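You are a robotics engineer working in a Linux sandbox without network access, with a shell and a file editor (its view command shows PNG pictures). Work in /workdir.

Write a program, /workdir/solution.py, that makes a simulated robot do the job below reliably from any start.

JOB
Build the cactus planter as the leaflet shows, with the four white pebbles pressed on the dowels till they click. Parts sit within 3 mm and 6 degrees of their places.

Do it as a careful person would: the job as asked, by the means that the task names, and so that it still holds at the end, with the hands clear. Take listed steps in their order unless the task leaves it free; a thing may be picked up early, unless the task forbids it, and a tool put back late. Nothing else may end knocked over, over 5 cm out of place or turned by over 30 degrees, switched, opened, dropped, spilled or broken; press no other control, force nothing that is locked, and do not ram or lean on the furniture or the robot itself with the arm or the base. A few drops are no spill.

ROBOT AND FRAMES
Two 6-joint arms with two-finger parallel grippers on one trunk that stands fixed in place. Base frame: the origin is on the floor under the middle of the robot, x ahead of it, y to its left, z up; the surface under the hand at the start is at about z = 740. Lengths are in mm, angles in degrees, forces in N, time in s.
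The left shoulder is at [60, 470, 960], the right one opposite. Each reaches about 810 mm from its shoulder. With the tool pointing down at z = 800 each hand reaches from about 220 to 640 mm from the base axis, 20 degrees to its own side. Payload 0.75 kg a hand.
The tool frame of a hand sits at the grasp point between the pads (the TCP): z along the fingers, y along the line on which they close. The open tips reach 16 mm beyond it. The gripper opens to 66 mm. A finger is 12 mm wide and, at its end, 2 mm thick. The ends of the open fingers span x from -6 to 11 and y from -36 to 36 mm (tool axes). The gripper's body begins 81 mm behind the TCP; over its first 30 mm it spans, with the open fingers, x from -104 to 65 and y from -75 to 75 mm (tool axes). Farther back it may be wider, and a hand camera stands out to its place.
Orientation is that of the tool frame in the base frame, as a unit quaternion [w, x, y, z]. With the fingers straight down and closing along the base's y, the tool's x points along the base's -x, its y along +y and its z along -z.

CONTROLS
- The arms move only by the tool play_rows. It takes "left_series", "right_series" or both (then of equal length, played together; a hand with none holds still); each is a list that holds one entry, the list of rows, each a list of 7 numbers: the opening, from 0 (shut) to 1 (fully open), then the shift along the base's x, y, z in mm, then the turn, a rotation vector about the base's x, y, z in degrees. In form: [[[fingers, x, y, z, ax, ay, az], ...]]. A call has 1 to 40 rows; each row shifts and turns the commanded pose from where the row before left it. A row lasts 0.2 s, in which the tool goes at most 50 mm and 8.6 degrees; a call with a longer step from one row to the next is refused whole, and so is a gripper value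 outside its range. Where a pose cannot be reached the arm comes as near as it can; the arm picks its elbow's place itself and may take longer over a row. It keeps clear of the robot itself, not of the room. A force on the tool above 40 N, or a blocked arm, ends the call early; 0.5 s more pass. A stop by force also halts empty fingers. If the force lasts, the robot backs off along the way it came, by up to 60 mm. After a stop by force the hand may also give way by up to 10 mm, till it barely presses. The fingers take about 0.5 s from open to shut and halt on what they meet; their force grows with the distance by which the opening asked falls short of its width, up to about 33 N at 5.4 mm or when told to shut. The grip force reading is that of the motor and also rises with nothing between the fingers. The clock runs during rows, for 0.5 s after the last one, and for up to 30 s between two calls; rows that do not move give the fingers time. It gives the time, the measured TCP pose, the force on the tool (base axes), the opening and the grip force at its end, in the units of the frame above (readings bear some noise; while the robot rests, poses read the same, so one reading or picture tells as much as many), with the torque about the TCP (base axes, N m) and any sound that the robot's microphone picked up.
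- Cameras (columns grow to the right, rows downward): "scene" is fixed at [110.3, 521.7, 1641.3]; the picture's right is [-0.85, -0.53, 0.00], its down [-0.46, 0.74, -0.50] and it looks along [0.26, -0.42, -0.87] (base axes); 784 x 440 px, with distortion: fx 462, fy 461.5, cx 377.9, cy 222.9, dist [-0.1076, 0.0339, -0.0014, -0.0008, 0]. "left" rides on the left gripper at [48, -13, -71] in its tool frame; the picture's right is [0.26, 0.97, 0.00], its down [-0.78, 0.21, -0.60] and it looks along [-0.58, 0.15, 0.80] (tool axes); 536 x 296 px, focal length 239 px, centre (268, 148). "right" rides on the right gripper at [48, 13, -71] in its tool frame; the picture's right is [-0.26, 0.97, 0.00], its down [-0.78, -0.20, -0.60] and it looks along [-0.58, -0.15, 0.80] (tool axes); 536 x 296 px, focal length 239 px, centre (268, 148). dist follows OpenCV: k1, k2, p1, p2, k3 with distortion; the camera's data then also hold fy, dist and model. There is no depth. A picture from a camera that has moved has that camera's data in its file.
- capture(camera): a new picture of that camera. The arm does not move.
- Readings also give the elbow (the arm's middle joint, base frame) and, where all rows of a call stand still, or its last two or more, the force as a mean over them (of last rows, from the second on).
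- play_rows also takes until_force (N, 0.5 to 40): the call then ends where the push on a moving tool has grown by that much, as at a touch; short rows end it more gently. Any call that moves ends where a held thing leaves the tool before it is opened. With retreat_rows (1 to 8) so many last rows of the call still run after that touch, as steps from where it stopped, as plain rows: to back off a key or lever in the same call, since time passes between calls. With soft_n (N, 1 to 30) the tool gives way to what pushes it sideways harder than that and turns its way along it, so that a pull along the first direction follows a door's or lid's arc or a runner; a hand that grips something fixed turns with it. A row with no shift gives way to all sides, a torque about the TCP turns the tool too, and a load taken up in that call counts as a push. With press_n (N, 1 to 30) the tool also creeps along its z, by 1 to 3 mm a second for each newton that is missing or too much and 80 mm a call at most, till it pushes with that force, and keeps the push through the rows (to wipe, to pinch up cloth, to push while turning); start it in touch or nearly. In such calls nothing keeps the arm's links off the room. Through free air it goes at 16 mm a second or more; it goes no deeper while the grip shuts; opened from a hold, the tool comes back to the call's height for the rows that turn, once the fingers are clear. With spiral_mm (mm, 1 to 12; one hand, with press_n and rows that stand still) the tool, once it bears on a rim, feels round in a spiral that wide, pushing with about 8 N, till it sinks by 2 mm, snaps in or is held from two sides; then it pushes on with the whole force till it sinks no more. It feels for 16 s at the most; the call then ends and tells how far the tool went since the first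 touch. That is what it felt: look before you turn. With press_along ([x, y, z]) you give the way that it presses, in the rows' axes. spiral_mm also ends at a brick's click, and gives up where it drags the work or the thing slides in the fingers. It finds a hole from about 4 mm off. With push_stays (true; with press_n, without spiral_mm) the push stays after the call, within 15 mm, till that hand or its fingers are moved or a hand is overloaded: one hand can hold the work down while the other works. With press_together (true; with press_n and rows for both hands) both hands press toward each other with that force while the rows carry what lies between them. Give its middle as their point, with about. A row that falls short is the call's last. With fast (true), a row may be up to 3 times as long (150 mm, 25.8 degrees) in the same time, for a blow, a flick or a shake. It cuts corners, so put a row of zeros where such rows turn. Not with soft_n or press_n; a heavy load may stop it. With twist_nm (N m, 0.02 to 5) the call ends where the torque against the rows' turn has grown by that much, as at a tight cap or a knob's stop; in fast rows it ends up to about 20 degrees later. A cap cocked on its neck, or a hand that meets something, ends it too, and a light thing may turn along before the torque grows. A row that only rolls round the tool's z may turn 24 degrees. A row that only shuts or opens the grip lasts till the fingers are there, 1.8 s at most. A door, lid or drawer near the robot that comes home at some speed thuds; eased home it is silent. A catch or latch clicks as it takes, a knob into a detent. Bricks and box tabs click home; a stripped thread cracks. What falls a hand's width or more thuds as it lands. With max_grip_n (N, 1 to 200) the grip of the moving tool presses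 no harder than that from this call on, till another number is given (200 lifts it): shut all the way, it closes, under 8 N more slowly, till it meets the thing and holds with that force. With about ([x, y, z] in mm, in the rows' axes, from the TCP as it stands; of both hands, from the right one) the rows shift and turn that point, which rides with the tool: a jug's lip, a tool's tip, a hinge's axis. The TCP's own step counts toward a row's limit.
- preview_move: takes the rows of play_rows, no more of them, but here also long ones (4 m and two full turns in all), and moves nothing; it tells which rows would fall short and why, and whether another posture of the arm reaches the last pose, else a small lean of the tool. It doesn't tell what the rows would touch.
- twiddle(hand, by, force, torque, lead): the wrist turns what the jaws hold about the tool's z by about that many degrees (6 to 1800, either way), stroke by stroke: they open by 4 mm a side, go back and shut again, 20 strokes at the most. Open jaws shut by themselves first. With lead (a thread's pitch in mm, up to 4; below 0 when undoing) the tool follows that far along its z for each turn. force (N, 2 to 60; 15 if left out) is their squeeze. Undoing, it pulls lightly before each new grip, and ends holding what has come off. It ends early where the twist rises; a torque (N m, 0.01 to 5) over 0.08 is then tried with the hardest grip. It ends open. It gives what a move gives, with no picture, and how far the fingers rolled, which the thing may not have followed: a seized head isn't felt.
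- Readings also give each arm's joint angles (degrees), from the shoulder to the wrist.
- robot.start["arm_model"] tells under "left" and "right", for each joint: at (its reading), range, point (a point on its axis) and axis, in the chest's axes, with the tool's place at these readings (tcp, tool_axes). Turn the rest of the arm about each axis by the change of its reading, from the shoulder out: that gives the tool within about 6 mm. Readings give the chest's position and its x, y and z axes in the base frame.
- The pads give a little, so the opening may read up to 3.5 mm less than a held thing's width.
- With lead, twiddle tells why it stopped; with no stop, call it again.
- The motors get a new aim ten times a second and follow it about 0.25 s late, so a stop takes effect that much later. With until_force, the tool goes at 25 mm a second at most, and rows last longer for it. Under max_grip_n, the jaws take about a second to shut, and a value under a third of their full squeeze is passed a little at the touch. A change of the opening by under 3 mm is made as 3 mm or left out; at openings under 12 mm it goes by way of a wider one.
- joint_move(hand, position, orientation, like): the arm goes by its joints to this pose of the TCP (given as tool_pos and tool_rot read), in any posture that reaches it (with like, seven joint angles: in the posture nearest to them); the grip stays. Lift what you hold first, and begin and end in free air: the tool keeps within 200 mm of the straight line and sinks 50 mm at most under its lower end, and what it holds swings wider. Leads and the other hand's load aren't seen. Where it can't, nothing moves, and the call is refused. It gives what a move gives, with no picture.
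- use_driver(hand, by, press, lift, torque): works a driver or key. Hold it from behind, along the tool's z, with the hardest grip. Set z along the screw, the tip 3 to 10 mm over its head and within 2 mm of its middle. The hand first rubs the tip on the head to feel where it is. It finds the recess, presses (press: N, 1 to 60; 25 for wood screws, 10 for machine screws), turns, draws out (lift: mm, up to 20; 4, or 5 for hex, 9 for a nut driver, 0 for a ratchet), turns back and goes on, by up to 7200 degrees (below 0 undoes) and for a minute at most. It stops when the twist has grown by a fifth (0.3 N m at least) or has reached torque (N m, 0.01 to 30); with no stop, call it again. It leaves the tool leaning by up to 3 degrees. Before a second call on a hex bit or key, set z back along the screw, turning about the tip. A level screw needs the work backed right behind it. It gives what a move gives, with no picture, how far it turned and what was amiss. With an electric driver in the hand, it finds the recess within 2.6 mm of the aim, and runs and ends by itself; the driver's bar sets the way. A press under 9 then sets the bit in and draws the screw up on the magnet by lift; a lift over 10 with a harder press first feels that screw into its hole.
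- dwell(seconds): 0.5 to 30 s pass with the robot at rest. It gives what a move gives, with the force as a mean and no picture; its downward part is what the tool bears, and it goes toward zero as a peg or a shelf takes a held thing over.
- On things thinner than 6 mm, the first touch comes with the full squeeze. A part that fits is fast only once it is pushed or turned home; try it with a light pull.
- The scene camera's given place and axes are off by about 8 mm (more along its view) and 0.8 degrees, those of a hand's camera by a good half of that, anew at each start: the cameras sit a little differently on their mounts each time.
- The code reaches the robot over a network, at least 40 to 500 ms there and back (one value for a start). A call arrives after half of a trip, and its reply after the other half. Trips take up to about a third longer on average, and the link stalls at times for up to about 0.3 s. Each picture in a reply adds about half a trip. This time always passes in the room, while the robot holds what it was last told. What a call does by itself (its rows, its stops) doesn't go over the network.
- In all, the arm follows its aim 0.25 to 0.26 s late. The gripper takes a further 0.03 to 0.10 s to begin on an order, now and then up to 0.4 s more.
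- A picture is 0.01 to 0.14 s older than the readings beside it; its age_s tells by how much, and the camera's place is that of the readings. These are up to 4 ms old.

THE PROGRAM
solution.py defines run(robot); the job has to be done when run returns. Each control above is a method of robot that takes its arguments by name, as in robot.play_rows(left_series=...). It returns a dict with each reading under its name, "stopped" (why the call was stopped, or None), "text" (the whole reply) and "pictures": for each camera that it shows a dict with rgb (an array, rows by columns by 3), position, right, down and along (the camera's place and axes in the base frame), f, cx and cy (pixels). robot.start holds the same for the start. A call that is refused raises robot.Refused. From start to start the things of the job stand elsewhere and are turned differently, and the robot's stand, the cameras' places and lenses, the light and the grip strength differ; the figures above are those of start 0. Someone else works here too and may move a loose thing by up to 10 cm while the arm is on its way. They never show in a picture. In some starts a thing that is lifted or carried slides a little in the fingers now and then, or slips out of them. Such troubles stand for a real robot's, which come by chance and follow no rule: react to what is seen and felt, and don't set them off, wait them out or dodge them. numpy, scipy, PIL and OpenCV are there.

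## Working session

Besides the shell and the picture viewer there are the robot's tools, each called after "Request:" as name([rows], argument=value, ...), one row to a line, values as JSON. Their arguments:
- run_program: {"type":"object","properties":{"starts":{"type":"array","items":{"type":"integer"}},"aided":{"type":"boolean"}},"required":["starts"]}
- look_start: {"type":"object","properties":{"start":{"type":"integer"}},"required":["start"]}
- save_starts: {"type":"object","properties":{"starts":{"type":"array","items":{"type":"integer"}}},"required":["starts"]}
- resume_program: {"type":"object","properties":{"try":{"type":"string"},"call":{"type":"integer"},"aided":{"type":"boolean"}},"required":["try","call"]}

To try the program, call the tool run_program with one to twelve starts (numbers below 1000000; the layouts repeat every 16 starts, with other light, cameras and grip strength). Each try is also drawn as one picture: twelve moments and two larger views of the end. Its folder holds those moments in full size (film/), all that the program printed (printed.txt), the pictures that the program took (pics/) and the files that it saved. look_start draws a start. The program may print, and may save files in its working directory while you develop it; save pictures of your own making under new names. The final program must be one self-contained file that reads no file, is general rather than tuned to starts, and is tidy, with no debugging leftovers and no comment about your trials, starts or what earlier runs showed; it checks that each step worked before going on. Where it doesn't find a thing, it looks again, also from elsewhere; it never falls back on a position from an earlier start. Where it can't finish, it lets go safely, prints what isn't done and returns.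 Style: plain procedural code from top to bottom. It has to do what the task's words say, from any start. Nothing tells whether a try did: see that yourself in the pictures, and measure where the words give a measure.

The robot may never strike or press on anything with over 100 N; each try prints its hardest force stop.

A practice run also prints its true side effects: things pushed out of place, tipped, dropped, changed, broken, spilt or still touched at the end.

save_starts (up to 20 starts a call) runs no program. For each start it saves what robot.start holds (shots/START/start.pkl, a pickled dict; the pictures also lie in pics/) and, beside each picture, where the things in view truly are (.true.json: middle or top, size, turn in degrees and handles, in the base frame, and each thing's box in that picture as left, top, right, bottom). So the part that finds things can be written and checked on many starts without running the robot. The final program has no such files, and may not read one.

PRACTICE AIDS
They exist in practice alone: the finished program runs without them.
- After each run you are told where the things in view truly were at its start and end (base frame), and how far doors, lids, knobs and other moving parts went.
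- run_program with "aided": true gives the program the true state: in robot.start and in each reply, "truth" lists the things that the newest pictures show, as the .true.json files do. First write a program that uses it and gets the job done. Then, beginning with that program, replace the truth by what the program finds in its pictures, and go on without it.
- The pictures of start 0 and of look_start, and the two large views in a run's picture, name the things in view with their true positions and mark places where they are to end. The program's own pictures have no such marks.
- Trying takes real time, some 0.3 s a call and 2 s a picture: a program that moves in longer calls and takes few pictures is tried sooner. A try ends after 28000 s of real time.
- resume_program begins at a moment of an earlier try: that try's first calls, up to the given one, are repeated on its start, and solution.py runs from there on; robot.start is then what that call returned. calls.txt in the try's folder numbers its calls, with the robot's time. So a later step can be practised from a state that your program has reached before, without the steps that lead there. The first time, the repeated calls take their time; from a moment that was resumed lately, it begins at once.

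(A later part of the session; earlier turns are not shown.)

```bash
cd /workdir && cat src/p3_motion.py src/p4_vision.py
```

```text
# ---------------------------------------------------------------- moving

FRICTION = np.array([0.3, 0.85, 0.45, 0.12, 0.12, 0.3]) * DEG
STICKY = np.array([0, 1, 0, 0, 0, 1])  # joints that are left leaning on their friction after a move
NIMBLE = [1, 3, 4, 5]  # joints that make the fine steps
PARKED = np.array([-18, -14, 107, 0, 87, -18]) * DEG


def new_arm(hand):
    """joints are as read, aim is what the motors were last told, lead the part of it that overcomes friction."""
    return SimpleNamespace(hand=hand, stated=stated_build(hand), true=stated_build(hand), joints=None, aim=None,
                           lead=np.zeros(6), order=FULL_OPENING, opening=FULL_OPENING, held=None)


def tool_of(arm):
    return tool_at(arm.true, arm.joints)


def note(world, reply):
    for hand, arm in world.arms.items():
        axes = Rotation.from_quat(np.roll(reply[hand + "_tool_rot"], -1)).as_matrix()
        arm.joints = joints_for(arm.stated, pose_from(axes, reply[hand + "_tool_pos"]))
        arm.opening = reply[hand + "_gripper_width"]
    return reply


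def aim_for(joints):
    """The aim at which these joints rest in the middle of their friction, against gravity."""
    sag = np.zeros(np.shape(joints))
    sag[..., 1] = -0.65 - 1.25 * np.sin(joints[..., 1])
    sag[..., 2] = -0.57
    sag[..., 3] = 0.45 * np.sin(joints[..., 3])
    sag[..., 4] = -0.3 * np.sin(joints[..., 1] + joints[..., 2] + joints[..., 4])
    return joints + sag * DEG


def play(world, arm, aims, **options):
    """Sends the motors through these aims, one a row, and returns the last reply."""
    rows = []
    for aim in aims:
        before, after = tool_at(arm.stated, np.array([arm.aim, aim]))
        move = after[:3, 3] - before[:3, 3]
        spin = step_of(after @ inverse(before))[:3] / DEG
        parts = int(max(length(move) / 49, length(spin) / 8.4)) + 1
        rows += [np.r_[arm.order / FULL_OPENING, move / parts, spin / parts].tolist()] * parts
        arm.aim = aim
    for first in range(0, len(rows), 40):
        series = {arm.hand + "_series": [rows[first:first + 40]]}
        reply = note(world, world.robot.play_rows(**series, **options))
        if reply["stopped"]:
            say("STOPPED", reply["stopped"]) #dev
            anchor(world, arm, arm.joints)
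            break
    return reply


def anchor(world, arm, joints):
    """Goes to these joints by an absolute move, after which the aim is known exactly."""
    arm.aim, arm.lead = aim_for(joints), np.zeros(6)
    tool = tool_at(arm.stated, arm.aim)
    note(world, world.robot.joint_move(
        hand=arm.hand, position=tool[:3, 3].tolist(),
        orientation=np.roll(Rotation.from_matrix(tool[:3, :3]).as_quat(), 1).tolist(),
        like=np.insert(arm.aim / DEG, 2, 0).tolist()))


def densely(waypoints, count=12):
    return np.vstack([waypoints[0]] + [np.linspace(a, b, count + 1)[1:] for a, b in zip(waypoints, waypoints[1:])])


def glide(world, arm, waypoints, pace=36.0):
    """Goes through joint waypoints at pace mm a row, pushing each joint through its friction."""
    path = densely([arm.joints, *waypoints])
    tools = tool_at(arm.stated, path)
    shifts = length(np.diff(tools[:, :3, 3], axis=0))
    turns = length(np.diff(tools[:, :3, :3], axis=0).reshape(-1, 9)) / np.sqrt(2)
    effort = np.r_[0, np.cumsum(np.maximum(shifts, turns / DEG * 4.7) / pace + 1e-9)]
    count = int(effort[-1]) + 3
    speeds = np.minimum(2.5, np.minimum(np.arange(count) + 1, count - np.arange(count)))
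    marks = np.r_[0, np.cumsum(speeds)] / speeds.sum() * effort[-1]
    stops = np.column_stack([np.interp(marks, effort, angles) for angles in path.T])
    push = np.tanh(np.diff(stops, axis=0) / speeds[:, None] * speeds.sum() / FRICTION * 3) * FRICTION
    aims = aim_for(stops[1:]) + push
    arm.lead = push[-1] * STICKY
    return play(world, arm, [*aims, aims[-1], aim_for(stops[-1]) + arm.lead])


def between(start, end, share):
    """The pose this share of the straight way from start to end."""
    pose = nudge(np.r_[step_of(end @ inverse(start))[:3] * share, 0, 0, 0]) @ start
    pose[:3, 3] = start[:3, 3] + share * (end[:3, 3] - start[:3, 3])
    return pose


def line(arm, start, end):
    """Joint waypoints on the straight way between two tool poses."""
    step = step_of(inverse(start) @ end)
    shares = np.linspace(0, 1, int(max(length(step[3:]) / 12, length(step[:3]) / (4 * DEG))) + 2)[1:]
    tools = np.array([between(start, end, share) for share in shares])
    return np.clip(joints_for(arm.true, tools), JOINT_LOW - DEG, JOINT_HIGH + DEG)


def slide(world, arm, tool, pace=10.0):
    return glide(world, arm, line(arm, tool_of(arm), tool), pace)


def twists(frame, origin):
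    """How turns about and shifts along a frame's axes move a body, as seen at the origin."""
    axes = frame[:3, :3]
    return np.block([[axes, np.zeros((3, 3))], [np.cross(axes.T, origin - frame[:3, 3]).T, axes]])


def joint_twists(build, joints, origin):
    return np.column_stack([twists(link, origin)[:, axis] * (1 if axis == 1 else build.side)
                            for link, axis in zip(arm_links(build, joints), (2, 1, 1, 0, 1, 0))])


def miss(arm, tool, point):
    """The turn and the shift, of a point of the tool frame, that are lacking to the wanted tool pose."""
    now = tool_of(arm)
    return np.r_[step_of(tool @ inverse(now))[:3], apply(tool, point) - apply(now, point)]


def inch(world, arm, tool, point, rows=1, rise=False):
    """A fine step that brings a point of the tool frame to its place and lets the tool lean a little for it."""
    weights = np.array([25, 25, 100, 1, 1, 1])
    wanted = miss(arm, tool, point)
    if not rise:
        wanted[5] = min(wanted[5], 0)
    moves = joint_twists(arm.true, arm.joints, apply(tool_of(arm), point))[:, NIMBLE]
    step = np.zeros(6)
    step[NIMBLE] = np.linalg.lstsq(moves * weights[:, None], wanted * weights, rcond=None)[0]
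    step *= [0, 1, 0, 0.85, 0.85, 1]
    lead = np.where(abs(step) > 0.13 * DEG, np.sign(step) * np.maximum(0.75 * FRICTION, arm.lead * np.sign(step)) * STICKY, arm.lead)
    aims = arm.aim + lead - arm.lead + np.outer(np.arange(1, rows + 1) / rows, step)
    arm.lead = lead
    return play(world, arm, [*aims, aims[-1]])


def set_opening(world, arm, opening):
    arm.order = min(opening, FULL_OPENING)
    return play(world, arm, [arm.aim] * 2)


# ---------------------------------------------------------------- what is known

ARM_DOUBT = np.r_[np.array([1.0, 0.6, 0.8, 2.4, 1.5, 2.0]) * DEG,  # joint offsets
                  np.full(3, 0.4 * DEG), 4, 4, 4,  # camera mount
                  np.full(3, 0.25 * DEG), 4, 3, 2,  # shoulder
                  1, 1]  # upper arm and forearm
VIEW_DOUBT = np.r_[np.full(3, 0.06 * DEG), np.full(3, 0.25)]
GLARE = 0.12  # pixels by which the bright side of an edge spreads over the dark side


def new_world(robot):
    """The unknowns are both arms' calibration and every thing's pose.

    spread is their covariance, drift how far they have been moved since it was last updated."""
    doubt = np.r_[ARM_DOUBT, ARM_DOUBT, np.ones(6 * 22)]
    world = SimpleNamespace(robot=robot, arms={hand: new_arm(hand) for hand in HANDS}, things=[],
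                            spread=np.diag(doubt**2), drift=np.zeros(len(doubt)), clutter=np.full((1, 1), TABLE))
    for i, arm in enumerate(world.arms.values()):
        arm.slot = slice(20 * i, 20 * i + 20)
    note(world, robot.start)
    return world


def doubts(across, height, lean, yaw):
    """Standard deviations of a pose, from mm and degrees."""
    return np.array([lean * DEG, lean * DEG, yaw * DEG, across, across, height])


def loosen(world, thing, doubt):
    """Forgets how well the thing's pose was known."""
    world.spread[thing.slot, :] = world.spread[:, thing.slot] = world.drift[thing.slot] = 0
    world.spread[thing.slot, thing.slot] = np.diag(doubt**2)


def add_thing(world, kind, pose, doubt):
    """A thing's pose is given in the frame of its holder: the room, an arm's tool or another thing."""
    first = min(set(range(40, len(world.spread), 6)) - {thing.slot.start for thing in world.things})
    thing = SimpleNamespace(kind=kind, pose=pose, holder=None, slot=slice(first, first + 6))
    world.things.append(thing)
    loosen(world, thing, doubt)
    return thing


def holder_frame(thing, view=None):
    if thing.holder is None:
        return np.eye(4)
    if not hasattr(thing.holder, "hand"):
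        return pose_of(thing.holder, view)
    if view is not None and view.arm is thing.holder:
        return tool_at(view.arm.true, view.joints)
    return tool_of(thing.holder)


def pose_of(thing, view=None):
    return holder_frame(thing, view) @ thing.pose


# ---------------------------------------------------------------- pictures

def new_view(arm, picture):
    camera = pose_from(np.array([picture[way] for way in ("right", "down", "along")]).T, picture["position"])
    return SimpleNamespace(arm=arm, joints=joints_for(arm.stated, camera @ inverse(arm.stated.mount)),
                           opening=arm.opening, rgb=np.ascontiguousarray(picture["rgb"], np.uint8),
                           focus=picture["f"], middle=np.array([picture["cx"], picture["cy"]]) - 0.5)


def camera_of(view):
    return tool_at(view.arm.true, view.joints) @ view.arm.true.mount


def pixels_of(view, camera, points):
    """Where points show in the picture; those behind the camera fall far outside it."""
    seen = (points - camera[:3, 3]) @ camera[:3, :3]
    pixels = seen[..., :2] / np.maximum(seen[..., 2:], 1) * view.focus + view.middle
    return np.where(seen[..., 2:] > 15, pixels, -1e4)


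def pixel_rays(view, camera, stride):
    rows, columns = np.mgrid[0:view.rgb.shape[0]:stride, 0:view.rgb.shape[1]:stride]
    pixels = np.c_[columns.ravel(), rows.ravel()] + (stride - 1) / 2
    return np.c_[(pixels - view.middle) / view.focus, np.ones(len(pixels))] @ camera[:3, :3].T, rows.shape


def sample(image, pixels):
    """The image's values at an array of pixels with two leading axes; 0 outside it."""
    pixels = np.clip(pixels, -100, 2000).astype(np.float32)
    return cv2.remap(image, pixels[..., 0], pixels[..., 1], cv2.INTER_LINEAR)


def mask_fingers(view, margin=1.0):
    """view.clear becomes 1 where the fingers leave the picture free."""
    rays, shape = pixel_rays(view, view.arm.true.mount, 4)
    clear = np.ones(len(rays), np.float32)
    for side, pieces in FINGERS.items():
        for piece in pieces:
            hits = hit_distances(piece, shift(y=side * view.opening / 2), view.arm.true.mount[:3, 3], rays, margin)
            clear[np.isfinite(hits)] = 0
    view.clear = cv2.resize(clear.reshape(shape), view.rgb.shape[1::-1])


# hue in degrees, its tolerance, and the least saturation
HUES = {"blue": (152, 32, 0.16), "orange": (-37, 17, 0.36), "red": (2, 17, 0.3), "pink": (29, 13, 0.35),
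        "yellow": (-83, 12, 0.42), "lime": (-107, 12, 0.27), "green": (-127, 13, 0.24), "teal": (-151, 14, 0.22),
        "wood": (-60, 14, 0.31)}


def ramp(values, zero, one):
    return np.clip((values - zero) / (one - zero), 0, 1)


def table_colour(views):
    """The colour that the bare table has in one camera."""
    grid = np.stack(np.meshgrid(np.arange(320, 620, 8), np.arange(-500, 500, 8), [TABLE]), -1)[:, :, 0]
    colours = []
    for view in views:
        pixels = pixels_of(view, camera_of(view), grid)
        colours.append(sample(view.rgb, pixels)[sample(view.clear, pixels) > 0.99])
    colours = np.concatenate(colours).astype(float) + 1
    warmth = colours[:, 0] / colours[:, 2]
    colours = colours[(warmth > 1.08) & (warmth < 1.7) & (colours[:, 1] > 90)]
    if len(colours) < 500:
        raise Trouble("the table is not to be seen")
    unclipped = colours[colours.max(1) < 250]
    return np.median(unclipped if len(unclipped) > 200 else colours, 0)


def paint(view):
    """view.maps tells for each colour how much each pixel looks like it, from 0 to 255."""
    smooth = cv2.GaussianBlur(view.rgb.astype(np.float32), (0, 0), 0.7)
    red, green, blue = cv2.split(np.log(smooth / view.arm.table_colour.astype(np.float32) + 0.04))
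    across, upward = red - green + 0.09, blue - green - 0.17
    hue, saturation = np.degrees(np.arctan2(upward, across)), np.hypot(across, upward)
    light = np.maximum(red, np.maximum(green, blue - 0.17))
    maps = {name: ramp(abs((hue - middle + 180) % 360 - 180), 1.3 * width, 0.7 * width)
            * ramp(saturation, 0.8 * least, 1.2 * least) for name, (middle, width, least) in HUES.items()}
    maps["blue"] *= ramp(light, -1.1, -0.7)
    maps["dark"] = np.maximum(ramp(light, -0.45, -0.75) * (1 - maps["orange"]), maps["red"])
    maps["white"] = ramp(saturation, 0.18, 0.09) * ramp(light, -0.6, -0.3)
    table = ramp(np.hypot(red - green, blue - green), 0.12, 0.06) * ramp(light, -0.8, -0.5)
    maps["pebble"] = 0.4 * maps["white"] + 0.6 * ramp(blue, -0.4, 0.6)
    maps["bare"] = np.maximum(table, ramp(smooth[..., 1], 235, 248))
    grain = cv2.GaussianBlur(abs(green - cv2.medianBlur(green, 5)), (0, 0), 4)
    maps["gravel"] = ramp(grain, 0.006, 0.018) * ramp(cv2.GaussianBlur(saturation, (0, 0), 3), 0.3, 0.22) \
        * ramp(cv2.GaussianBlur(light, (0, 0), 3), -0.7, -0.4)
    view.maps = {name: (values * 255).astype(np.uint8) for name, values in maps.items()}


# ---------------------------------------------------------------- fitting outlines

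def hidden(world, view, eye, points):
    """Which points lie behind a known thing."""
    out = np.zeros(len(points), bool)
    for thing in world.things:
        pose = pose_of(thing, view)
        for piece in SHAPES[thing.kind]:
            out |= hit_distances(piece, pose, eye, points - eye, -0.3) < 0.995
    return out


def outline(world, view, things):
    """Visible points on the outlines of the things, with the outward direction in the picture."""
    camera = camera_of(view)
    eye = camera[:3, 3]
    parts = []
    for number, thing in enumerate(things):
        pose = pose_of(thing, view)
        local_eye = apply(inverse(pose), eye)
        for piece in SHAPES[thing.kind]:
            facing = np.einsum("nij,nj->ni", piece.faces, local_eye - piece.points) > 0
            rim = facing[:, 0] != facing[:, 1]
            points, ways = piece.points[rim], piece.ways[rim]
            outward = np.cross(ways, points - local_eye)
            outward *= (np.sign(((points - piece.centre) * outward).sum(1)) / length(outward))[:, None]
            points = points + piece.rounding * (outward - piece.faces[rim].sum(1))
            parts.append((np.full(len(points), number), np.full(len(points), COLOURS.index(piece.colour)), points,
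                          apply(pose, points), ways @ pose[:3, :3].T, outward @ pose[:3, :3].T))
    owner, colour, local, points, ways, outward = map(np.concatenate, zip(*parts))
    pixels = pixels_of(view, camera, points)
    keep = sample(view.clear, pixels[None])[0] > 0.5
    keep[keep] = ~hidden(world, view, eye, points[keep])
    normals = (outward @ camera[:3, :3])[:, :2]
    span = np.minimum(length(pixels_of(view, camera, points + ways) - pixels), 20)
    scale = view.focus / length(points - eye)
    return SimpleNamespace(owner=owner[keep], colour=colour[keep], local=local[keep], pixels=pixels[keep],
                           normals=normals[keep] / length(normals[keep])[:, None], span=span[keep], scale=scale[keep])


def find_edges(world, view, things, reach):
    """Looks up to reach pixels to both sides of each outline point for the true edge.

    Far searches go by where the piece's colour ends, near ones by the sharpest change there."""
    edges = outline(world, view, things)
    rows = np.arange(len(edges.owner))
    edges.off, edges.trust = np.zeros(len(rows)), np.zeros(len(rows))
    if not len(rows):
        return edges
    stride, width = max(0.5, reach / 12), 5
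    steps = int(reach / stride) + width + 1
    offsets = np.arange(-steps, steps + 1) * stride
    inner = slice(width, -width)
    lines = edges.pixels[:, None] + edges.normals[:, None] * offsets[:, None]
    beside = edges.normals[:, None, ::-1] * [1, -1]
    colours = sum(sample(view.rgb, lines + beside * k).astype(np.float32) for k in (-1, 0, 1)) / 3
    change = (np.roll(colours, -1, 1) - np.roll(colours, 1, 1))[:, inner]
    contrast = length(change)
    ends = np.zeros(contrast.shape, np.float32)
    for index in np.unique(edges.colour):
        name, own = COLOURS[index], edges.colour == index
        if name == "hole":
            contrast[own] = np.maximum(change[own].sum(2), 0) / np.sqrt(3)
        if name in view.maps:
            step = np.r_[np.ones(width), 0, -np.ones(width)][None] / width / 255
            ends[own] = cv2.filter2D(sample(view.maps[name], lines[own]), cv2.CV_32F, step)[:, inner]
        else:
            ends[own] = np.minimum(contrast[own] / 40, 1)
    clear = cv2.erode(sample(view.clear, lines), np.ones((1, 7)))[:, inner] > 0.6
    signal = ends if reach > 4 else contrast
    peaks = (signal >= np.roll(signal, 1, 1)) & (signal >= np.roll(signal, -1, 1)) & clear
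    peaks[:, [0, -1]] = False
    strength = peaks * (ends if reach > 4 else contrast * np.clip(ends + 0.2, 0, 1))
    best = np.clip((strength * np.exp(-0.5 * (offsets[inner] / reach) ** 2)).argmax(1), 1, signal.shape[1] - 2)
    low, peak, high = (signal[rows, best + k] for k in (-1, 0, 1))
    edges.off = offsets[inner][best] + stride * np.clip((high - low) / (4 * peak - 2 * low - 2 * high + 1e-3), -1, 1)
    edges.off += GLARE * np.sign(change[rows, best].sum(1))
    edges.trust = ramp(strength[rows, best], *((0.2, 0.6) if reach > 4 else (1.5, 7)))
    edges.span *= clear[:, clear.shape[1] // 2]
    return edges


def influence(world, view, thing, origin):
    """How each unknown, and last the view's own error, moves the thing against the camera."""
    arm = view.arm
    out = np.zeros((6, len(world.spread) + 6))
    out[:, -6:] = twists(camera_of(view), origin)
    own = out[:, arm.slot]
    own[:, 6:12] = -out[:, -6:]
    while True:
        frame = holder_frame(thing, view).copy()
        frame[:3, 3] = pose_of(thing, view)[:3, 3]
        out[:, thing.slot] = twists(frame, origin)
        if thing.holder is None or hasattr(thing.holder, "hand"):
            break
        thing = thing.holder
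    if thing.holder is arm:
        out[:, -6:] = 0
        return out
    links = arm_links(arm.true, view.joints)
    own[:, :6] = -joint_twists(arm.true, view.joints, origin)
    own[:, 12:18] = -twists(arm.true.shoulder, origin)
    own[3:, 18:] = -np.c_[links[1][:3, 2], links[2][:3, 0]]
    return out


def misfits(view, camera, pose, edges, rows):
    """How far outline points lie outside their edges, and how that grows as the thing moves."""
    points = apply(pose, edges.local[rows])
    seen = (points - camera[:3, 3]) @ camera[:3, :3]
    normals = edges.normals[rows]
    slopes = seen[:, :2] / seen[:, 2:]
    errors = ((slopes * view.focus + view.middle - edges.pixels[rows]) * normals).sum(1) - edges.off[rows]
    pull = (np.c_[normals, -(normals * slopes).sum(1)] * view.focus / seen[:, 2:]) @ camera[:3, :3].T
    return errors, np.c_[np.cross(points - pose[:3, 3], pull), pull]


def without_last_six(matrix, vector, doubt):
    """Normal equations with the last six unknowns, of this doubt, solved out."""
    gain = np.linalg.solve(matrix[-6:, -6:] + np.diag(doubt**-2.0), matrix[-6:, :-6]).T
    return matrix[:-6, :-6] - gain @ matrix[-6:, :-6], vector[:-6] - gain @ vector[-6:]


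def view_equations(world, view, things, edges, blur):
    camera = camera_of(view)
    size = len(world.spread) + 6
    matrix, vector = np.zeros((size, size)), np.zeros(size)
    for number, thing in enumerate(things):
        rows = (edges.owner == number) & (edges.trust > 0)
        if rows.sum() < 4:
            continue
        pose = pose_of(thing, view)
        errors, slopes = misfits(view, camera, pose, edges, rows)
        weights = edges.trust[rows] * np.minimum(edges.span[rows] / 3, 1) / (1 + (errors / (1.6 * blur)) ** 2) ** 2 / blur**2
        slopes = np.c_[slopes, slopes]
        shape_doubt = np.r_[np.full(3, 0.1 / length(CORNERS[thing.kind]).max()), np.full(3, 0.1)]
        small, side = without_last_six(slopes.T @ (slopes * weights[:, None]), slopes.T @ (weights * errors), shape_doubt)
        moves = influence(world, view, thing, pose[:3, 3])
        matrix += moves.T @ small @ moves
        vector += moves.T @ side
    return without_last_six(matrix, vector, VIEW_DOUBT)


def take_step(world, step):
    world.drift += step
    for arm in world.arms.values():
        build, change = arm.true, step[arm.slot]
        build.offsets = build.offsets + change[:6]
        build.mount = build.mount @ nudge(change[6:12])
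        build.shoulder = build.shoulder @ nudge(change[12:18])
        build.upper += change[18]
        build.fore += change[19]
    for thing in world.things:
        place = thing.pose[:3, 3] + step[thing.slot][3:]
        thing.pose = nudge(step[thing.slot]) @ thing.pose
        thing.pose[:3, 3] = place


def adjust(world, views, things, reaches, learn=True):
    """Fits the calibration and the things' poses to the edges in the views, from coarse to fine."""
    prior = np.linalg.inv(world.spread)
    for reach in reaches:
        found = [find_edges(world, view, things, reach) for view in views]
        for blur in (reach / 2, reach / 3):
            matrix, vector = prior.copy(), prior @ world.drift
            for view, edges in zip(views, found):
                more_matrix, more_vector = view_equations(world, view, things, edges, blur)
                matrix += more_matrix
                vector += more_vector
            take_step(world, -np.linalg.solve(matrix, vector))
    if learn:
        spread = np.linalg.inv(matrix)
        world.spread = (spread + spread.T) / 2
        world.drift[:] = 0


def support(world, views, thing):
    """The length, in pixels, of the thing's visible outline, and the share of it that lies on edges."""
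    seen = matched = 0.0
    for view in views:
        edges = find_edges(world, view, [thing], 2.5)
        seen += edges.span.sum()
        matched += (edges.span * edges.trust * ramp(abs(edges.off) / np.maximum(1, 0.7 * edges.scale), 1.6, 0.6)).sum()
    return seen, matched / max(seen, 1)


def snapshot(world):
    return (world.spread.copy(), world.drift.copy(), [(arm, copy(arm.true)) for arm in world.arms.values()],
            [(thing, thing.pose, thing.holder) for thing in world.things])


def restore(world, saved):
    spread, drift, builds, things = saved
    world.spread, world.drift = spread.copy(), drift.copy()
    world.things = [thing for thing, _, _ in things]
    for arm, build in builds:
        arm.true = copy(build)
    for thing, pose, holder in things:
        thing.pose, thing.holder = pose, holder
```

```bash
cd /workdir && cat src/p5_find.py
```

```text
# ---------------------------------------------------------------- finding things

CELL = 3.0
WHOLE_TABLE = (200, 740, -660, 660)
BOARDS = ("slat board", "cactus board")
CACTI = ("flat cactus", "round cactus", "tall cactus")
KIT = {"base": 1, "bed": 1, "long slat": 4, "short slat": 2, **dict.fromkeys(CACTI, 1), "pebble": 4}
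# the colour map that shows a thing from above, its size there, and heights at which to look for it
TOPS = {"base": ("orange", 196, 106, [756]), "bed": ("gravel", 140, 50, [796]),
        "long slat": ("dark", 190, 22, [756]), "short slat": ("red", 100, 22, [756]),
        "pebble": ("pebble", 20, 20, [757]), "round cactus": ("lime", 24, 24, [760, 776]),
        "tall cactus": ("green", 19, 19, [755, 785]), "flat cactus": ("teal", 19, 19, [753, 780])}


def grid_of(region, z):
    xs, ys = np.meshgrid(np.arange(region[0], region[1], CELL), np.arange(region[2], region[3], CELL), indexing="ij")
    return np.dstack([xs, ys, np.full(xs.shape, z)]).astype(np.float32)


def covered(view, things):
    """A mask of the pixels that these things fill."""
    camera = camera_of(view)
    mask = np.zeros(view.rgb.shape[:2], np.uint8)
    for thing in things:
        pose = pose_of(thing, view)
        for piece in SHAPES[thing.kind]:
            pixels = pixels_of(view, camera, apply(pose, piece.corners))
            if pixels.min() > -1e4:
                cv2.fillConvexPoly(mask, cv2.convexHull(pixels.round().astype(np.int32)), 1)
    return cv2.dilate(mask, np.ones((5, 5))) > 0


def from_above(views, images, grid):
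    """The images' weighted sum at the points of a level grid, and the sum of the weights."""
    out = np.zeros(grid.shape[:2] + (2,), np.float32)
    for view, image in zip(views, images):
        camera = camera_of(view).astype(np.float32)
        pixels = pixels_of(view, camera, grid)
        squared = (grid[..., 0] - camera[0, 3]) ** 2 + (grid[..., 1] - camera[1, 3]) ** 2
        height = max(camera[2, 3] - grid[0, 0, 2], 1)
        weight = sample(view.clear, pixels) * (height**2 / (squared + height**2)) ** 3 * min(300 / height, 1.2) ** 2
        out[..., 0] += sample(image, pixels) * weight / 255
        out[..., 1] += weight
    return out


def box_contrast(above, size_x, size_y, yaw):
    """How much more of the colour lies in a turned box around each cell than just outside it."""
    half = int(np.hypot(size_x, size_y) / 2 / CELL) + 5
    xs, ys = np.mgrid[-half:half + 1, -half:half + 1] * CELL
    along = abs(xs * np.cos(yaw) + ys * np.sin(yaw)) - size_x / 2
    across = abs(ys * np.cos(yaw) - xs * np.sin(yaw)) - size_y / 2
    means = []
    for zone in (np.maximum(along, across) < 0, (along < 0) & (abs(across - 6) < 4.5), (across < 0) & (abs(along - 6) < 4.5)):
        means.append(cv2.filter2D(above, -1, (zone / zone.sum()).astype(np.float32), borderType=cv2.BORDER_CONSTANT))
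    inside, sides, ends = (mean[..., 0] / (mean[..., 1] + 0.02) for mean in means)
    return (inside - (sides + ends) / 2) * ramp(means[0][..., 1], 0.1, 0.5)


def candidates(world, views, kind, region, count):
    """The likeliest places of a thing of this kind: score, point and yaw."""
    colour, size_x, size_y, heights = TOPS[kind]
    parts = [thing for thing in world.things if thing.kind in KIT and thing.kind != "base"]
    images = [view.maps[colour] * ~covered(view, parts) if kind != "pebble" else view.maps[colour] for view in views]
    yaws = [0.0] if size_x < 30 else np.arange(0, 180, 5 if size_x > 3 * size_y else 7.5) * DEG
    trials, scores = [], []
    for z in heights:
        grid = grid_of(region, z)
        above = from_above(views, images, grid)
        seen = ramp(above[..., 1], 0.02, 0.2)
        above = np.dstack([above[..., 0] / (above[..., 1] + 1e-3) * seen, seen])
        trials += [(z, yaw) for yaw in yaws]
        scores += [box_contrast(above, size_x, size_y, yaw) for yaw in yaws]
    score, which = np.max(scores, 0), np.argmax(scores, 0)
    score[height_at(world.clutter, grid) > TABLE] = 0
    found = []
    while len(found) < count and score.max() > 0.04:
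        cell = np.unravel_index(score.argmax(), score.shape)
        z, yaw = trials[which[cell]]
        found.append((score[cell], np.array([*grid[cell][:2], z], float), yaw))
        near = apply(inverse(flat_pose(*found[-1][1], yaw)), grid)
        score[(abs(near[..., 0]) < size_x / 2 + 12) & (abs(near[..., 1]) < size_y / 2 + 9)] = 0
    return found


def height_at(heights, points):
    """Looks points up in a map of the whole table."""
    rows = np.clip(((points[..., 0] - WHOLE_TABLE[0]) / CELL + 0.5).astype(int), 0, heights.shape[0] - 1)
    columns = np.clip(((points[..., 1] - WHOLE_TABLE[2]) / CELL + 0.5).astype(int), 0, heights.shape[1] - 1)
    return heights[rows, columns]


def ground_under(world, points):
    """The height of the table, board or base plate under each point."""
    points = np.atleast_2d(points)
    ground = np.full(len(points), TABLE)
    for thing in world.things:
        if thing.kind in BOARDS or thing.kind == "base":
            pose, corners = pose_of(thing), SHAPES[thing.kind][0].corners
            over = (abs(apply(inverse(pose), points)[:, :2]) < corners.max(0)[:2]).all(1)
            ground[over] = pose[2, 3] + corners[:, 2].max()
    return ground


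def set_down(world, kind, pose):
    """The pose raised or lowered until the thing rests on the ground under its middle."""
    if kind in BOARDS or kind == "base":
        return shift(z=TABLE + (PLATE / 2 if kind == "base" else 4) - pose[2, 3]) @ pose
    return shift(z=ground_under(world, pose[:3, 3])[0] - apply(pose, CORNERS[kind])[:, 2].min()) @ pose


def ways_to_lie(kind, yaw):
    """Groups of turns in which such a thing comes to rest, the usual first, each with its doubt."""
    level, loose = doubts(6, 0.3, 0.2, 20), doubts(6, 4, 12, 20)
    around = np.arange(0, 360, 45) * DEG
    if kind.endswith("slat"):
        return [[(turn(2, yaw), doubts(6, 5, 8, 6))],
                [(turn(2, yaw) @ turn(0, roll * DEG), doubts(6, 5, 12, 6)) for roll in (-35, 35, 90)]]
    if kind == "pebble":
        level = doubts(6, 0.3, 0.2, 0.1)
        return [[(np.eye(4), level), (turn(0, np.pi), level)]
                + [(turn(2, angle) @ turn(0, np.pi / 2), doubts(6, 0.7, 4, 25)) for angle in around]]
    if kind in CACTI:
        tilts = (75, 115) if kind == "round cactus" else (90,)
        return [[(turn(2, angle), level) for angle in around[:4]],
                [(turn(2, angle) @ turn(0, tilt * DEG), loose) for angle in around for tilt in tilts]]
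    return [[(turn(2, yaw), level)]]


def nearest_views(views, point, count):
    """The views that show the point largest and from above."""
    def merit(view):
        camera = camera_of(view)
        ring = point + circle(8) * 15
        return sample(view.clear, pixels_of(view, camera, ring)[None]).mean() / length(camera[:3, 3] - point)
    ranked = sorted(views, key=merit, reverse=True)
    return [view for view in ranked[:count] if merit(view) > 0]


def recognise(world, views, kind, point, yaw):
    """Tries the ways in which the thing may lie at the point: the best one's support, pose and doubt."""
    views = nearest_views(views, point, 6)
    saved = snapshot(world)
    best = (-np.inf, 0.0, None, None)
    scale = max([view.focus / length(camera_of(view)[:3, 3] - point) for view in views], default=1)
    for group in ways_to_lie(kind, yaw):
        for rotation, doubt in group:
            thing = add_thing(world, kind, set_down(world, kind, shift(*point) @ rotation), doubt)
            adjust(world, views, [thing], [7 * scale, 4.5 * scale, 3, 2], learn=False)
            seen, share = support(world, views, thing)
            merit = seen * (share - 0.4)
            if seen > 40 and merit > best[0]:
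                best = (merit, share, thing.pose, doubt)
            restore(world, saved)
        if best[1] > 0.8:
            break
    return best[1:]


def overlaps(world, kind, pose):
    """Whether a thing there would lie within one that is known."""
    points = apply(pose, np.r_[np.zeros((1, 3)), SHAPES[kind][0].corners * 0.3])
    for thing in world.things:
        planes = SHAPES[thing.kind][0].planes
        depth = (apply(inverse(pose_of(thing)), points) @ planes[:, :3].T + planes[:, 3]).max(1)
        if (depth < -1).mean() > 0.4:
            return True
    return False


def discover(world, views, kind, count, region=WHOLE_TABLE):
    """Adds up to count things of this kind that the views show and that are not yet known."""
    added = []
    for score, point, yaw in candidates(world, views, kind, region, count + 4):
        if len(added) == count:
            break
        share, pose, doubt = recognise(world, views, kind, point, yaw)
        if share > 0.5 and not overlaps(world, kind, pose):
            added.append(add_thing(world, kind, pose, doubt))
            added[-1].share, added[-1].score = share, score
    return added


def map_clutter(world, views):
    """The heights of whatever is on the table but not of the kit, as far as no view shows bare table through it."""
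    images = [np.where(covered(view, world.things), 255, view.maps["bare"]).astype(np.uint8) for view in views]
    filled = grid_of(WHOLE_TABLE, 0)[..., 0] > 340
    heights = np.full(filled.shape, TABLE, np.float32)
    for z in np.arange(TABLE + 10, TABLE + 200, 25):
        above = from_above(views, images, grid_of(WHOLE_TABLE, z))
        filled &= above[..., 0] <= 0.3 * above[..., 1]
        filled = cv2.morphologyEx(filled.astype(np.uint8), cv2.MORPH_OPEN, np.ones((11, 11))) > 0
        heights[filled] = z + 20
    world.clutter = cv2.dilate(heights, np.ones((5, 5)))


def blue_patches(views):
    """The middles of the two largest blue patches, the left one first, with yaws of at most 45 degrees."""
    grid = grid_of(WHOLE_TABLE, TABLE + 8)
    above = from_above(views, [view.maps["blue"] for view in views], grid)
    blue = above[..., 0] / (above[..., 1] + 0.02)
    filled = cv2.morphologyEx(blue, cv2.MORPH_CLOSE, np.ones((15, 15))) > 0.5
    labels = cv2.connectedComponents(cv2.morphologyEx(filled.astype(np.uint8), cv2.MORPH_OPEN, np.ones((21, 21))))[1]
    found = []
    for _ in BOARDS:
        mean = cv2.blur(blue, (75, 75), borderType=cv2.BORDER_CONSTANT) * (labels > 0)
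        cell = np.unravel_index(mean.argmax(), mean.shape)
        if mean[cell] < 0.25:
            raise Trouble("the two boards are not to be seen")
        patch = (labels == labels[cell]) & (length(grid - grid[cell]) < 195)
        middle, _, angle = cv2.minAreaRect(np.ascontiguousarray(grid[patch][:, :2]))
        found.append((np.array([*middle, TABLE]), ((angle + 45) % 90 - 45) * DEG))
        blue[patch] = labels[patch] = 0
    return sorted(found, key=lambda patch: -patch[0][1])


def calibrate(world, views):
    """Finds both arms' true geometry from the boards and the base, which are large enough to find without it."""
    for view in views:
        mask_fingers(view, 5)
    for arm in world.arms.values():
        arm.table_colour = table_colour([view for view in views if view.arm is arm])
    for view in views:
        paint(view)
    orange = candidates(world, views, "base", WHOLE_TABLE, 1)
    if not orange:
        raise Trouble("the base is not to be seen")
    places = blue_patches(views) + [orange[0][1:]]
    blank, trials = snapshot(world), []
    for quarters in ((1, 1, 0), (0, 1, 0), (1, 0, 0), (0, 0, 0)):
        restore(world, blank)
        for kind, (point, yaw), quarter in zip((*BOARDS, "base"), places, quarters):
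            pose = set_down(world, kind, flat_pose(*point, yaw - quarter * np.pi / 2))
            add_thing(world, kind, pose, doubts(20, 0.05, 0.02, 10))
        adjust(world, views, world.things, [50, 40, 30, 24, 18, 14, 10, 7, 5, 3], learn=False)
        trials.append((min(support(world, views, thing)[1] for thing in world.things), snapshot(world)))
        if trials[-1][0] > 0.7:
            break
    restore(world, max(trials, key=lambda trial: trial[0])[1])
    for view in views:
        mask_fingers(view)
    board = world.things[1]
    ways, shares = (board.pose, board.pose @ turn(2, np.pi)), []
    for board.pose in ways:
        shares.append(support(world, views, board)[1])
    board.pose = ways[np.argmax(shares)]
    adjust(world, views, world.things, [3, 2])
    world.trials = np.round([t[0] for t in trials], 2)
```

```bash
cd /workdir && cat src/p6_plan.py src/p7_do.py
```

```text
# ---------------------------------------------------------------- room for the hand

def box_points(xs, ys, zs):
    """Points on the front and the sides of a box in the tool frame."""
    front = [[x, y, zs[0]] for x in np.linspace(*xs) for y in np.linspace(*ys)]
    return np.array(front + [[x, y, z] for x, y, _ in front for z in zs[1:] if x in xs[:2] or y in ys[:2]])


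BODY_POINTS = np.vstack([box_points((-104, 65, 9), (-75, 75, 8), (-81, -111)),
                         box_points((30, 70, 3), (-36, 36, 4), (-66,)),
                         box_points((-55, 55, 3), (-55, 55, 3), (-150, -200, -240))])
FINGER_POINTS = np.vstack([piece.points[::2] for piece in FINGERS[1]] + [FINGERS[1][0].corners])


def finger_points(opening):
    one = FINGER_POINTS + [0, opening / 2, 0]
    return np.vstack([one, one * [1, -1, 1]])


def height_map(world, without=()):
    """The height of the table and of all that lies on it."""
    grid = grid_of(WHOLE_TABLE, TABLE).astype(float)
    heights = np.broadcast_to(world.clutter, grid.shape[:2]).astype(np.float32)
    for thing in world.things:
        if any(thing is other for other in without):
            continue
        pose = pose_of(thing)
        near = length(grid[..., :2] - pose[:2, 3]) < length(CORNERS[thing.kind]).max() + CELL
        eye = pose[:3, 3] + 1e5 * UP
        for piece in SHAPES[thing.kind]:
            tops = eye[2] + hit_distances(piece, pose, eye, grid[near] - eye, 0.01) * (TABLE - eye[2])
            heights[near] = np.maximum(heights[near], tops)
    return heights


def widened(heights, cells):
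    return cv2.dilate(heights, cv2.getStructuringElement(cv2.MORPH_ELLIPSE, (2 * cells + 1,) * 2))


def headroom(heights, tools, points):
    """For each tool pose, the least height of these tool points over the map."""
    places = points @ np.swapaxes(tools[:, :3, :3], 1, 2) + tools[:, None, :3, 3]
    return (places[..., 2] - height_at(heights, places)).min(1)


def crowding(maps, tools, width):
    """A cost for how close the hand comes to the surroundings while it holds or frees a thing this wide."""
    around, everything = maps
    fingers = np.vstack([finger_points(width), finger_points(min(width + 2 * SPARE, FULL_OPENING))])
    body = headroom(widened(everything, 3), tools, BODY_POINTS)
    cost = np.where(body > 3, 2 * ramp(body, 18, 3), np.inf)
    for cells, penalty in ((3, 0.7), (2, 1.5), (1, 4), (0, np.inf)):
        cost[headroom(widened(around, cells), tools, fingers) < 1] += penalty
    return cost


def strain(arm, tools):
    """A cost for how near to its limits the arm comes at these tool poses."""
    joints = joints_for(arm.true, tools)
    margins = np.minimum(joints - JOINT_LOW, JOINT_HIGH - joints)
    cost = 1.5 * (ramp(margins, np.array([30, 7, 28, 110, 25, 30]) * DEG, 0) ** 2).sum(-1)
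    crammed = length(tools[..., :2, 3] - 100 * tools[..., :2, 2] - arm.true.shoulder[:2, 3])
    return np.where((margins.min(-1) > 0) & (crammed > 160), cost + 3 * ramp(crammed, 240, 160), np.inf)


# ---------------------------------------------------------------- grasps

SPARE = 8.0
TILTS = np.arange(-56, 57, 7) * DEG
MOST_ROLL = 12 * DEG


def pinches(thing):
    """Where the thing may be pinched: point and closing line in its own frame, width, depth of the tips, cost."""
    kind, up = thing.kind, pose_of(thing)[2, :3]
    if kind.endswith("slat"):
        spots = (0, -22, 22, -44, 44) if kind == "long slat" else (0, -15, 15)
        return [((x, 0, 0), (0, 1, 0), 22, 3.5 + 8 * max(abs(up[1]) - 0.1, 0), abs(x) / 18) for x in spots]
    if kind == "bed":
        return [((x, 0, BED[2] / 2 - 4), (0, 1, 0), BED[1], 6.5, abs(x) / 10) for x in (0, -15, 15)]
    if kind == "base":
        return [((x, y, 30), way, 8, 15, 0) for x, y in DOWELS for way in circle(24)[:12]]
    ways = circle(24)[:12] if abs(up[2]) > 0.93 else [np.cross(up, UP) / length(up[:2])]
    slant = 5 if kind == "flat cactus" else 0.7 if kind in CACTI else 0
    return [((0, 0, 0), way, np.ptp(SHAPES[kind][0].corners @ way), 10 if kind in CACTI else 7.5,
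             slant * abs(way[0]) ** 1.5) for way in ways]


def grasps(world, thing, maps):
    """Poses of the tool that pinches the thing; holds are the same in the frame of the thing once it is gripped."""
    pose = pose_of(thing)
    ground = widened(maps[0], 1)
    parts = []
    for point, way, width, depth, cost in pinches(thing):
        centre, closing = apply(pose, point), pose[:3, :3] @ way
        across = shift(*centre) @ turn(2, np.arctan2(closing[1], closing[0]) - np.pi / 2)
        roll = np.arcsin(closing[2])
        rolled = across @ turn(0, np.clip(roll, -MOST_ROLL, MOST_ROLL) * (abs(roll) > 9 * DEG))
        gripped = rolled @ turn(0, -roll) @ inverse(across) @ pose
        tools = np.concatenate([rolled @ turn(2, flip) @ turn(1, TILTS) for flip in (0, np.pi)])
        tools = tools @ TOOL_DOWN @ shift(-PAD_X, 0, -2)
        fingers = finger_points(min(width + 2 * SPARE, FULL_OPENING))
        tips = (fingers @ tools[:, 2, :3].T).min(0) + tools[:, 2, 3]
        rise = np.maximum(np.maximum(centre[2] - depth - tips, 2.5 - headroom(ground, tools, fingers)), 0)
        tools[:, 2, 3] += rise
        shallow = ramp(centre[2] - tips - rise, min(depth, 7), 0.3 * depth)
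        tilts = np.tile(TILTS, 2) + 25 * DEG * (thing.kind in CACTI)
        costs = np.where(shallow < 1, cost + 3 * shallow + (tilts / (30 * DEG)) ** 2, np.inf)
        parts.append((tools, inverse(gripped) @ tools, np.tile(point, (len(tools), 1)), np.full(len(tools), width), costs))
    tools, holds, points, widths, costs = map(np.concatenate, zip(*parts))
    return SimpleNamespace(tools=tools, holds=holds, points=points, widths=widths,
                           costs=costs + crowding(maps, tools, widths.max()))


def best_ending(arm, around, holds, costs, width, goals, goal_costs):
    """The least cost of bringing a thing, held in one of these ways, to a goal; with that hold's and goal's number."""
    ends = goals[None] @ holds[:, None]
    totals = (costs[:, None] + goal_costs + strain(arm, ends)).ravel()
    best = (np.inf, 0, 0)
    for some in np.array_split(np.argsort(totals), len(totals) // 150 + 1):
        if totals[some[0]] >= best[0]:
            break
        full = totals[some] + crowding((around, around), ends.reshape(-1, 4, 4)[some], width)
        best = min(best, (full.min(), *divmod(some[full.argmin()], len(goals))))
    return best


def best_way(world, thing, goals, goal_costs):
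    """The cheapest way to take the thing and bring it to one of the goal poses; its cost may be infinite."""
    maps = height_map(world, [thing]), height_map(world)
    options = grasps(world, thing, maps)
    way = SimpleNamespace(thing=thing, cost=np.inf)
    for arm in world.arms.values():
        detour = length(joints_for(arm.true, options.tools) - arm.joints)
        costs = options.costs + strain(arm, options.tools) + 0.1 * detour
        usable = np.flatnonzero(np.isfinite(costs))
        if len(usable):
            cost, i, j = best_ending(arm, maps[0], options.holds[usable], costs[usable], options.widths.max(), goals, goal_costs)
            if cost < way.cost:
                i = usable[i]
                way = SimpleNamespace(thing=thing, cost=cost, arm=arm, tool=options.tools[i], hold=options.holds[i],
                                      point=options.points[i], width=options.widths[i], goal=goals[j])
    return way


# ---------------------------------------------------------------- where the parts belong

def seat(stage, kind, x, y, z, yaw=0.0):
    return SimpleNamespace(stage=stage, kind=kind, pose=flat_pose(x, y, z + PLATE / 2, yaw), thing=None)


def leaflet():
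    """The seats of all parts in the frame of the base."""
    x, y = DOWELS[0]
    seats = [seat(0, "long slat", 0, side * y, 0.5 * SLAT) for side in (-1, 1)]
    seats += [seat(1, "short slat", side * x, 0, 1.5 * SLAT, np.pi / 2) for side in (-1, 1)]
    seats += [seat(2, "long slat", 0, side * y, 2.5 * SLAT) for side in (-1, 1)]
    seats += [seat(3, "pebble", *dowel, 3 * SLAT + PEBBLE / 2) for dowel in DOWELS]
    seats += [seat(4, "bed", 0, 0, BED[2] / 2)]
    for place, kind in enumerate(("round cactus", "tall cactus", "flat cactus")):
        seats.append(seat(5, kind, (place - 1) * HOLE_PITCH, 0, BED[2] - SHAPES[kind][0].corners[:, 2].min()))
    return seats


def likenesses(kind):
    """The turns after which a thing looks the same, or nearly so at a cost."""
    if kind.endswith("slat"):
        return np.array([turn(2, yaw) @ turn(0, roll) for yaw in (0, np.pi) for roll in (0, np.pi)]), np.zeros(4)
    if kind in ("bed", "base", "flat cactus"):
        return turn(2, [0, np.pi]), np.zeros(2)
    yaws = np.arange(24) * 15 * DEG
    return turn(2, yaws), (kind != "pebble") * 6.0 * (abs(np.sin(yaws)) > 0.01)


def goals_at(kind, poses):
    turns, costs = likenesses(kind)
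    return np.concatenate([pose @ turns for pose in poses]), np.tile(costs, len(poses))


# ---------------------------------------------------------------- where to build and where to put things aside

def outline_points(kind, margin):
    """Level points all over a thing's footprint and this far around it."""
    half = abs(CORNERS[kind]).max(0)[:2] + margin
    xs, ys = (np.linspace(-size, size, int(size / 5) + 2) for size in half)
    return np.array([[x, y, 0] for x in xs for y in ys])


def tilt_needed(arm, points, ways=None):
    """A cost for how far the tool must tilt, along these level ways or else outward, to reach the points."""
    out = points[..., :2] - arm.true.shoulder[:2, 3]
    ways = out / length(out)[..., None] if ways is None else ways[..., :2]
    ways = ways * np.sign((ways * out).sum(-1))[..., None]
    cost = np.full(out.shape[:-1], 12.0)
    for tilt in np.arange(48, -1, -6):
        spare = 590 - tilt**2 / 100 - length(out - WRIST_TO_TCP * np.sin(tilt * DEG) * ways)
        cost = np.where(spare > 0, np.minimum(cost, (tilt / 28) ** 2 + ramp(spare, 40, 0)), cost)
    return cost


def site_costs(world, sites):
    """For each pose of the base, how hard it is to bring all loose parts there."""
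    total = np.zeros(len(sites))
    for thing in loose_parts(world):
        seats = [seat for seat in world.seats if seat.kind == thing.kind]
        poses = np.array([sites @ seat.pose for seat in seats])
        ways = None if thing.kind == "pebble" else poses[..., :3, 0]
        costs = []
        for arm in world.arms.values():
            place = tilt_needed(arm, poses[..., :3, 3], ways)
            pick = tilt_needed(arm, thing.pose[:3, 3], thing.pose[:3, 0] if thing.kind.endswith("slat") else None)
            costs.append(place + 3 * (pick > 5))
        total += np.min(costs, 0).mean(0)
    return total


def loose_parts(world):
    return [thing for thing in world.things if thing.holder is None and thing.kind in KIT and thing.kind != "base"]


def swept(start, ends, points, margin):
    """Which points the base comes within margin of on its straight way to each end: ends by points."""
    spin = np.arctan2(ends[:, 1, 0], ends[:, 0, 0]) - yaw_of(start)
    spin = (spin + np.pi) % (2 * np.pi) - np.pi
    out = np.zeros((len(ends), len(points)), bool)
    for share in np.linspace(0.1, 1, 10):
        yaws = (yaw_of(start) + share * spin)[:, None]
        away = points[None, :, :2] - (start[:2, 3] + share * (ends[:, :2, 3] - start[:2, 3]))[:, None]
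        along = abs(away[..., 0] * np.cos(yaws) + away[..., 1] * np.sin(yaws)) - 98
        across = abs(away[..., 1] * np.cos(yaws) - away[..., 0] * np.sin(yaws)) - 53
        out |= np.hypot(np.maximum(along, 0), np.maximum(across, 0)) < margin * min(1, 0.2 + 1.6 * share)
    return out


def in_the_way(world, thing, sites):
    pose = pose_of(thing)
    points = apply(pose, SHAPES[thing.kind][0].points[::4 if thing.kind in BOARDS else 8])
    points = points[length(points[:, :2] - world.base.pose[:2, 3]) < 400]
    return swept(world.base.pose, sites, points, 8 if thing.kind in BOARDS else 18).any(1)


def ranked_sites(world):
    """Poses to which the base might be dragged, the best first, with their costs."""
    start = world.base.pose
    sites = np.array([start] + [flat_pose(x, y, start[2, 3], yaw_of(start) + spin * DEG) for x in range(350, 540, 15)
                                for y in range(-150, 151, 15) for spin in range(-60, 61, 15)])
    moved, turned = length(sites[:, :2, 3] - start[:2, 3]), length(sites[:, :2, 0] - start[:2, 0])
    costs = site_costs(world, sites) + 1.5 * (moved > 0) + moved / 150 + 2 * turned
    corners = CORNERS["base"] @ np.swapaxes(sites[:, :3, :3], 1, 2) + sites[:, None, :3, 3]
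    costs[1:][((corners[1:, :, 0] < FRONT_EDGE) | (height_at(world.clutter, corners[1:]) > TABLE)).any(1)] = np.inf
    for thing in world.things:
        if thing is not world.base and thing.holder is None:
            rows = np.flatnonzero(costs[1:] < costs[0]) + 1
            toll = np.inf if thing.kind in (*BOARDS, "bed") else 5 if thing.kind in CACTI else 2
            costs[rows[in_the_way(world, thing, sites[rows])]] += toll
    order = np.argsort(costs)
    order = order[costs[order] <= costs[0]]
    return sites[order], costs[order]


FRONT_EDGE = 300.0


# ---------------------------------------------------------------- getting about and looking

SURVEY = DEG * np.array([
    [-10, 10, 102, 26, 97, -10], [13, 3, 94, 10, 104, 0], [15, 26, 83, -1, 100, 46], [-22, 20, 84, 44, 71, 105],
    [-12, 8, 87, 36, 66, 134], [30, 35, 43, 31, 109, 47], [44, 33, 54, 35, 84, 59], [43, 45, 54, 33, 48, 38],
    [67, 20, 64, 1, 96, 48], [66, 28, 82, -39, 78, -116], [34, 34, 72, -34, 60, -140], [55, 35, 58, -28, 63, -111],
    [37, 49, 30, -10, 82, -149], [-8, 22, 75, -8, 86, -111]])


def raised(pose, height):
    return shift(z=height) @ pose


def route(world, arm, joints):
    """Joint waypoints to there that keep the hand and its load over everything: up, across and down."""
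    heights = widened(height_map(world, [arm.held]), 4)
    points = [BODY_POINTS, finger_points(arm.opening)]
    if arm.held:
        points.append(apply(arm.held.pose, np.vstack([piece.points[::3] for piece in SHAPES[arm.held.kind]])))
    points = np.vstack(points)
    start, end = tool_at(arm.true, np.array([arm.joints, joints]))
    rises = np.maximum(14 - headroom(heights, np.array([start, end]), points), 0)
    for extra in range(0, 200, 15):
        level = min(start[2, 3] + rises[0], end[2, 3] + rises[1]) + extra
        up, down = (raised(tool, max(rise, level - tool[2, 3])) for tool, rise in zip((start, end), rises))
        first, last = line(arm, start, up), line(arm, end, down)
        across = tool_at(arm.true, densely([first[-1], last[-1]], 50))
        if (headroom(heights, across, points) > 12).all():
            break
    return [*first, *last[::-1], joints]


def travel(world, arm, joints):
    for other in world.arms.values():
        if other is not arm and length(other.joints - PARKED) > 10 * DEG:
            glide(world, other, route(world, other, PARKED))
    arm.trim = np.zeros(6)
    reply = glide(world, arm, route(world, arm, joints), pace=28.0 if arm.held else 36.0)
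    if reply["stopped"]:
        raise Trouble(f"the {arm.hand} arm was stopped on its way")


def travel_to(world, arm, tool):
    travel(world, arm, np.clip(joints_for(arm.true, tool), JOINT_LOW, JOINT_HIGH))


def snap(world, arm):
    view = new_view(arm, world.robot.capture(camera=arm.hand)["pictures"][arm.hand])
    arm.joints = view.joints
    return view


def look(world, arm):
    view = snap(world, arm)
    mask_fingers(view)
    paint(view)
    return view


def first_survey(world):
    for arm in world.arms.values():
        anchor(world, arm, arm.joints - np.array([0, 5, 0, 0, 0, 0]) * DEG)
        glide(world, arm, [PARKED])
    views = []
    for arm in world.arms.values():
        for joints in SURVEY:
            glide(world, arm, [joints])
            views.append(snap(world, arm))
        glide(world, arm, [PARKED])
    calibrate(world, views)
    world.base = world.things[2]
    for kind, count in KIT.items():
        if kind == "pebble":
            map_clutter(world, views)
        discover(world, views, kind, count - (kind == "base"))
    adjust(world, views, world.things[3:], [3, 2])
    return views


def refit(world, views, doubted, slack):
    """Fits things that may have shifted by slack mm; returns for each the share of its outline that was found."""
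    for thing, doubt in doubted:
        loosen(world, thing, doubt)
    things = [thing for thing, _ in doubted]
    scale = max(view.focus / length(camera_of(view)[:3, 3] - pose_of(thing)[:3, 3]) for view in views for thing in things)
    reaches = [reach for reach in slack * scale * 0.6 ** np.arange(5) if reach > 4]
    adjust(world, views, things, reaches + [3.9, 3, 2])
    return [support(world, views, thing)[1] for thing in things]


def look_pose(world, tool, distance):
    """A tool pose this far back from the given one, and clear of everything."""
    back = tool @ shift(z=-distance)
    points = np.vstack([BODY_POINTS, finger_points(FULL_OPENING)])
    return raised(back, max(0, 18 - headroom(widened(height_map(world), 4), back[None], points)[0]))
```

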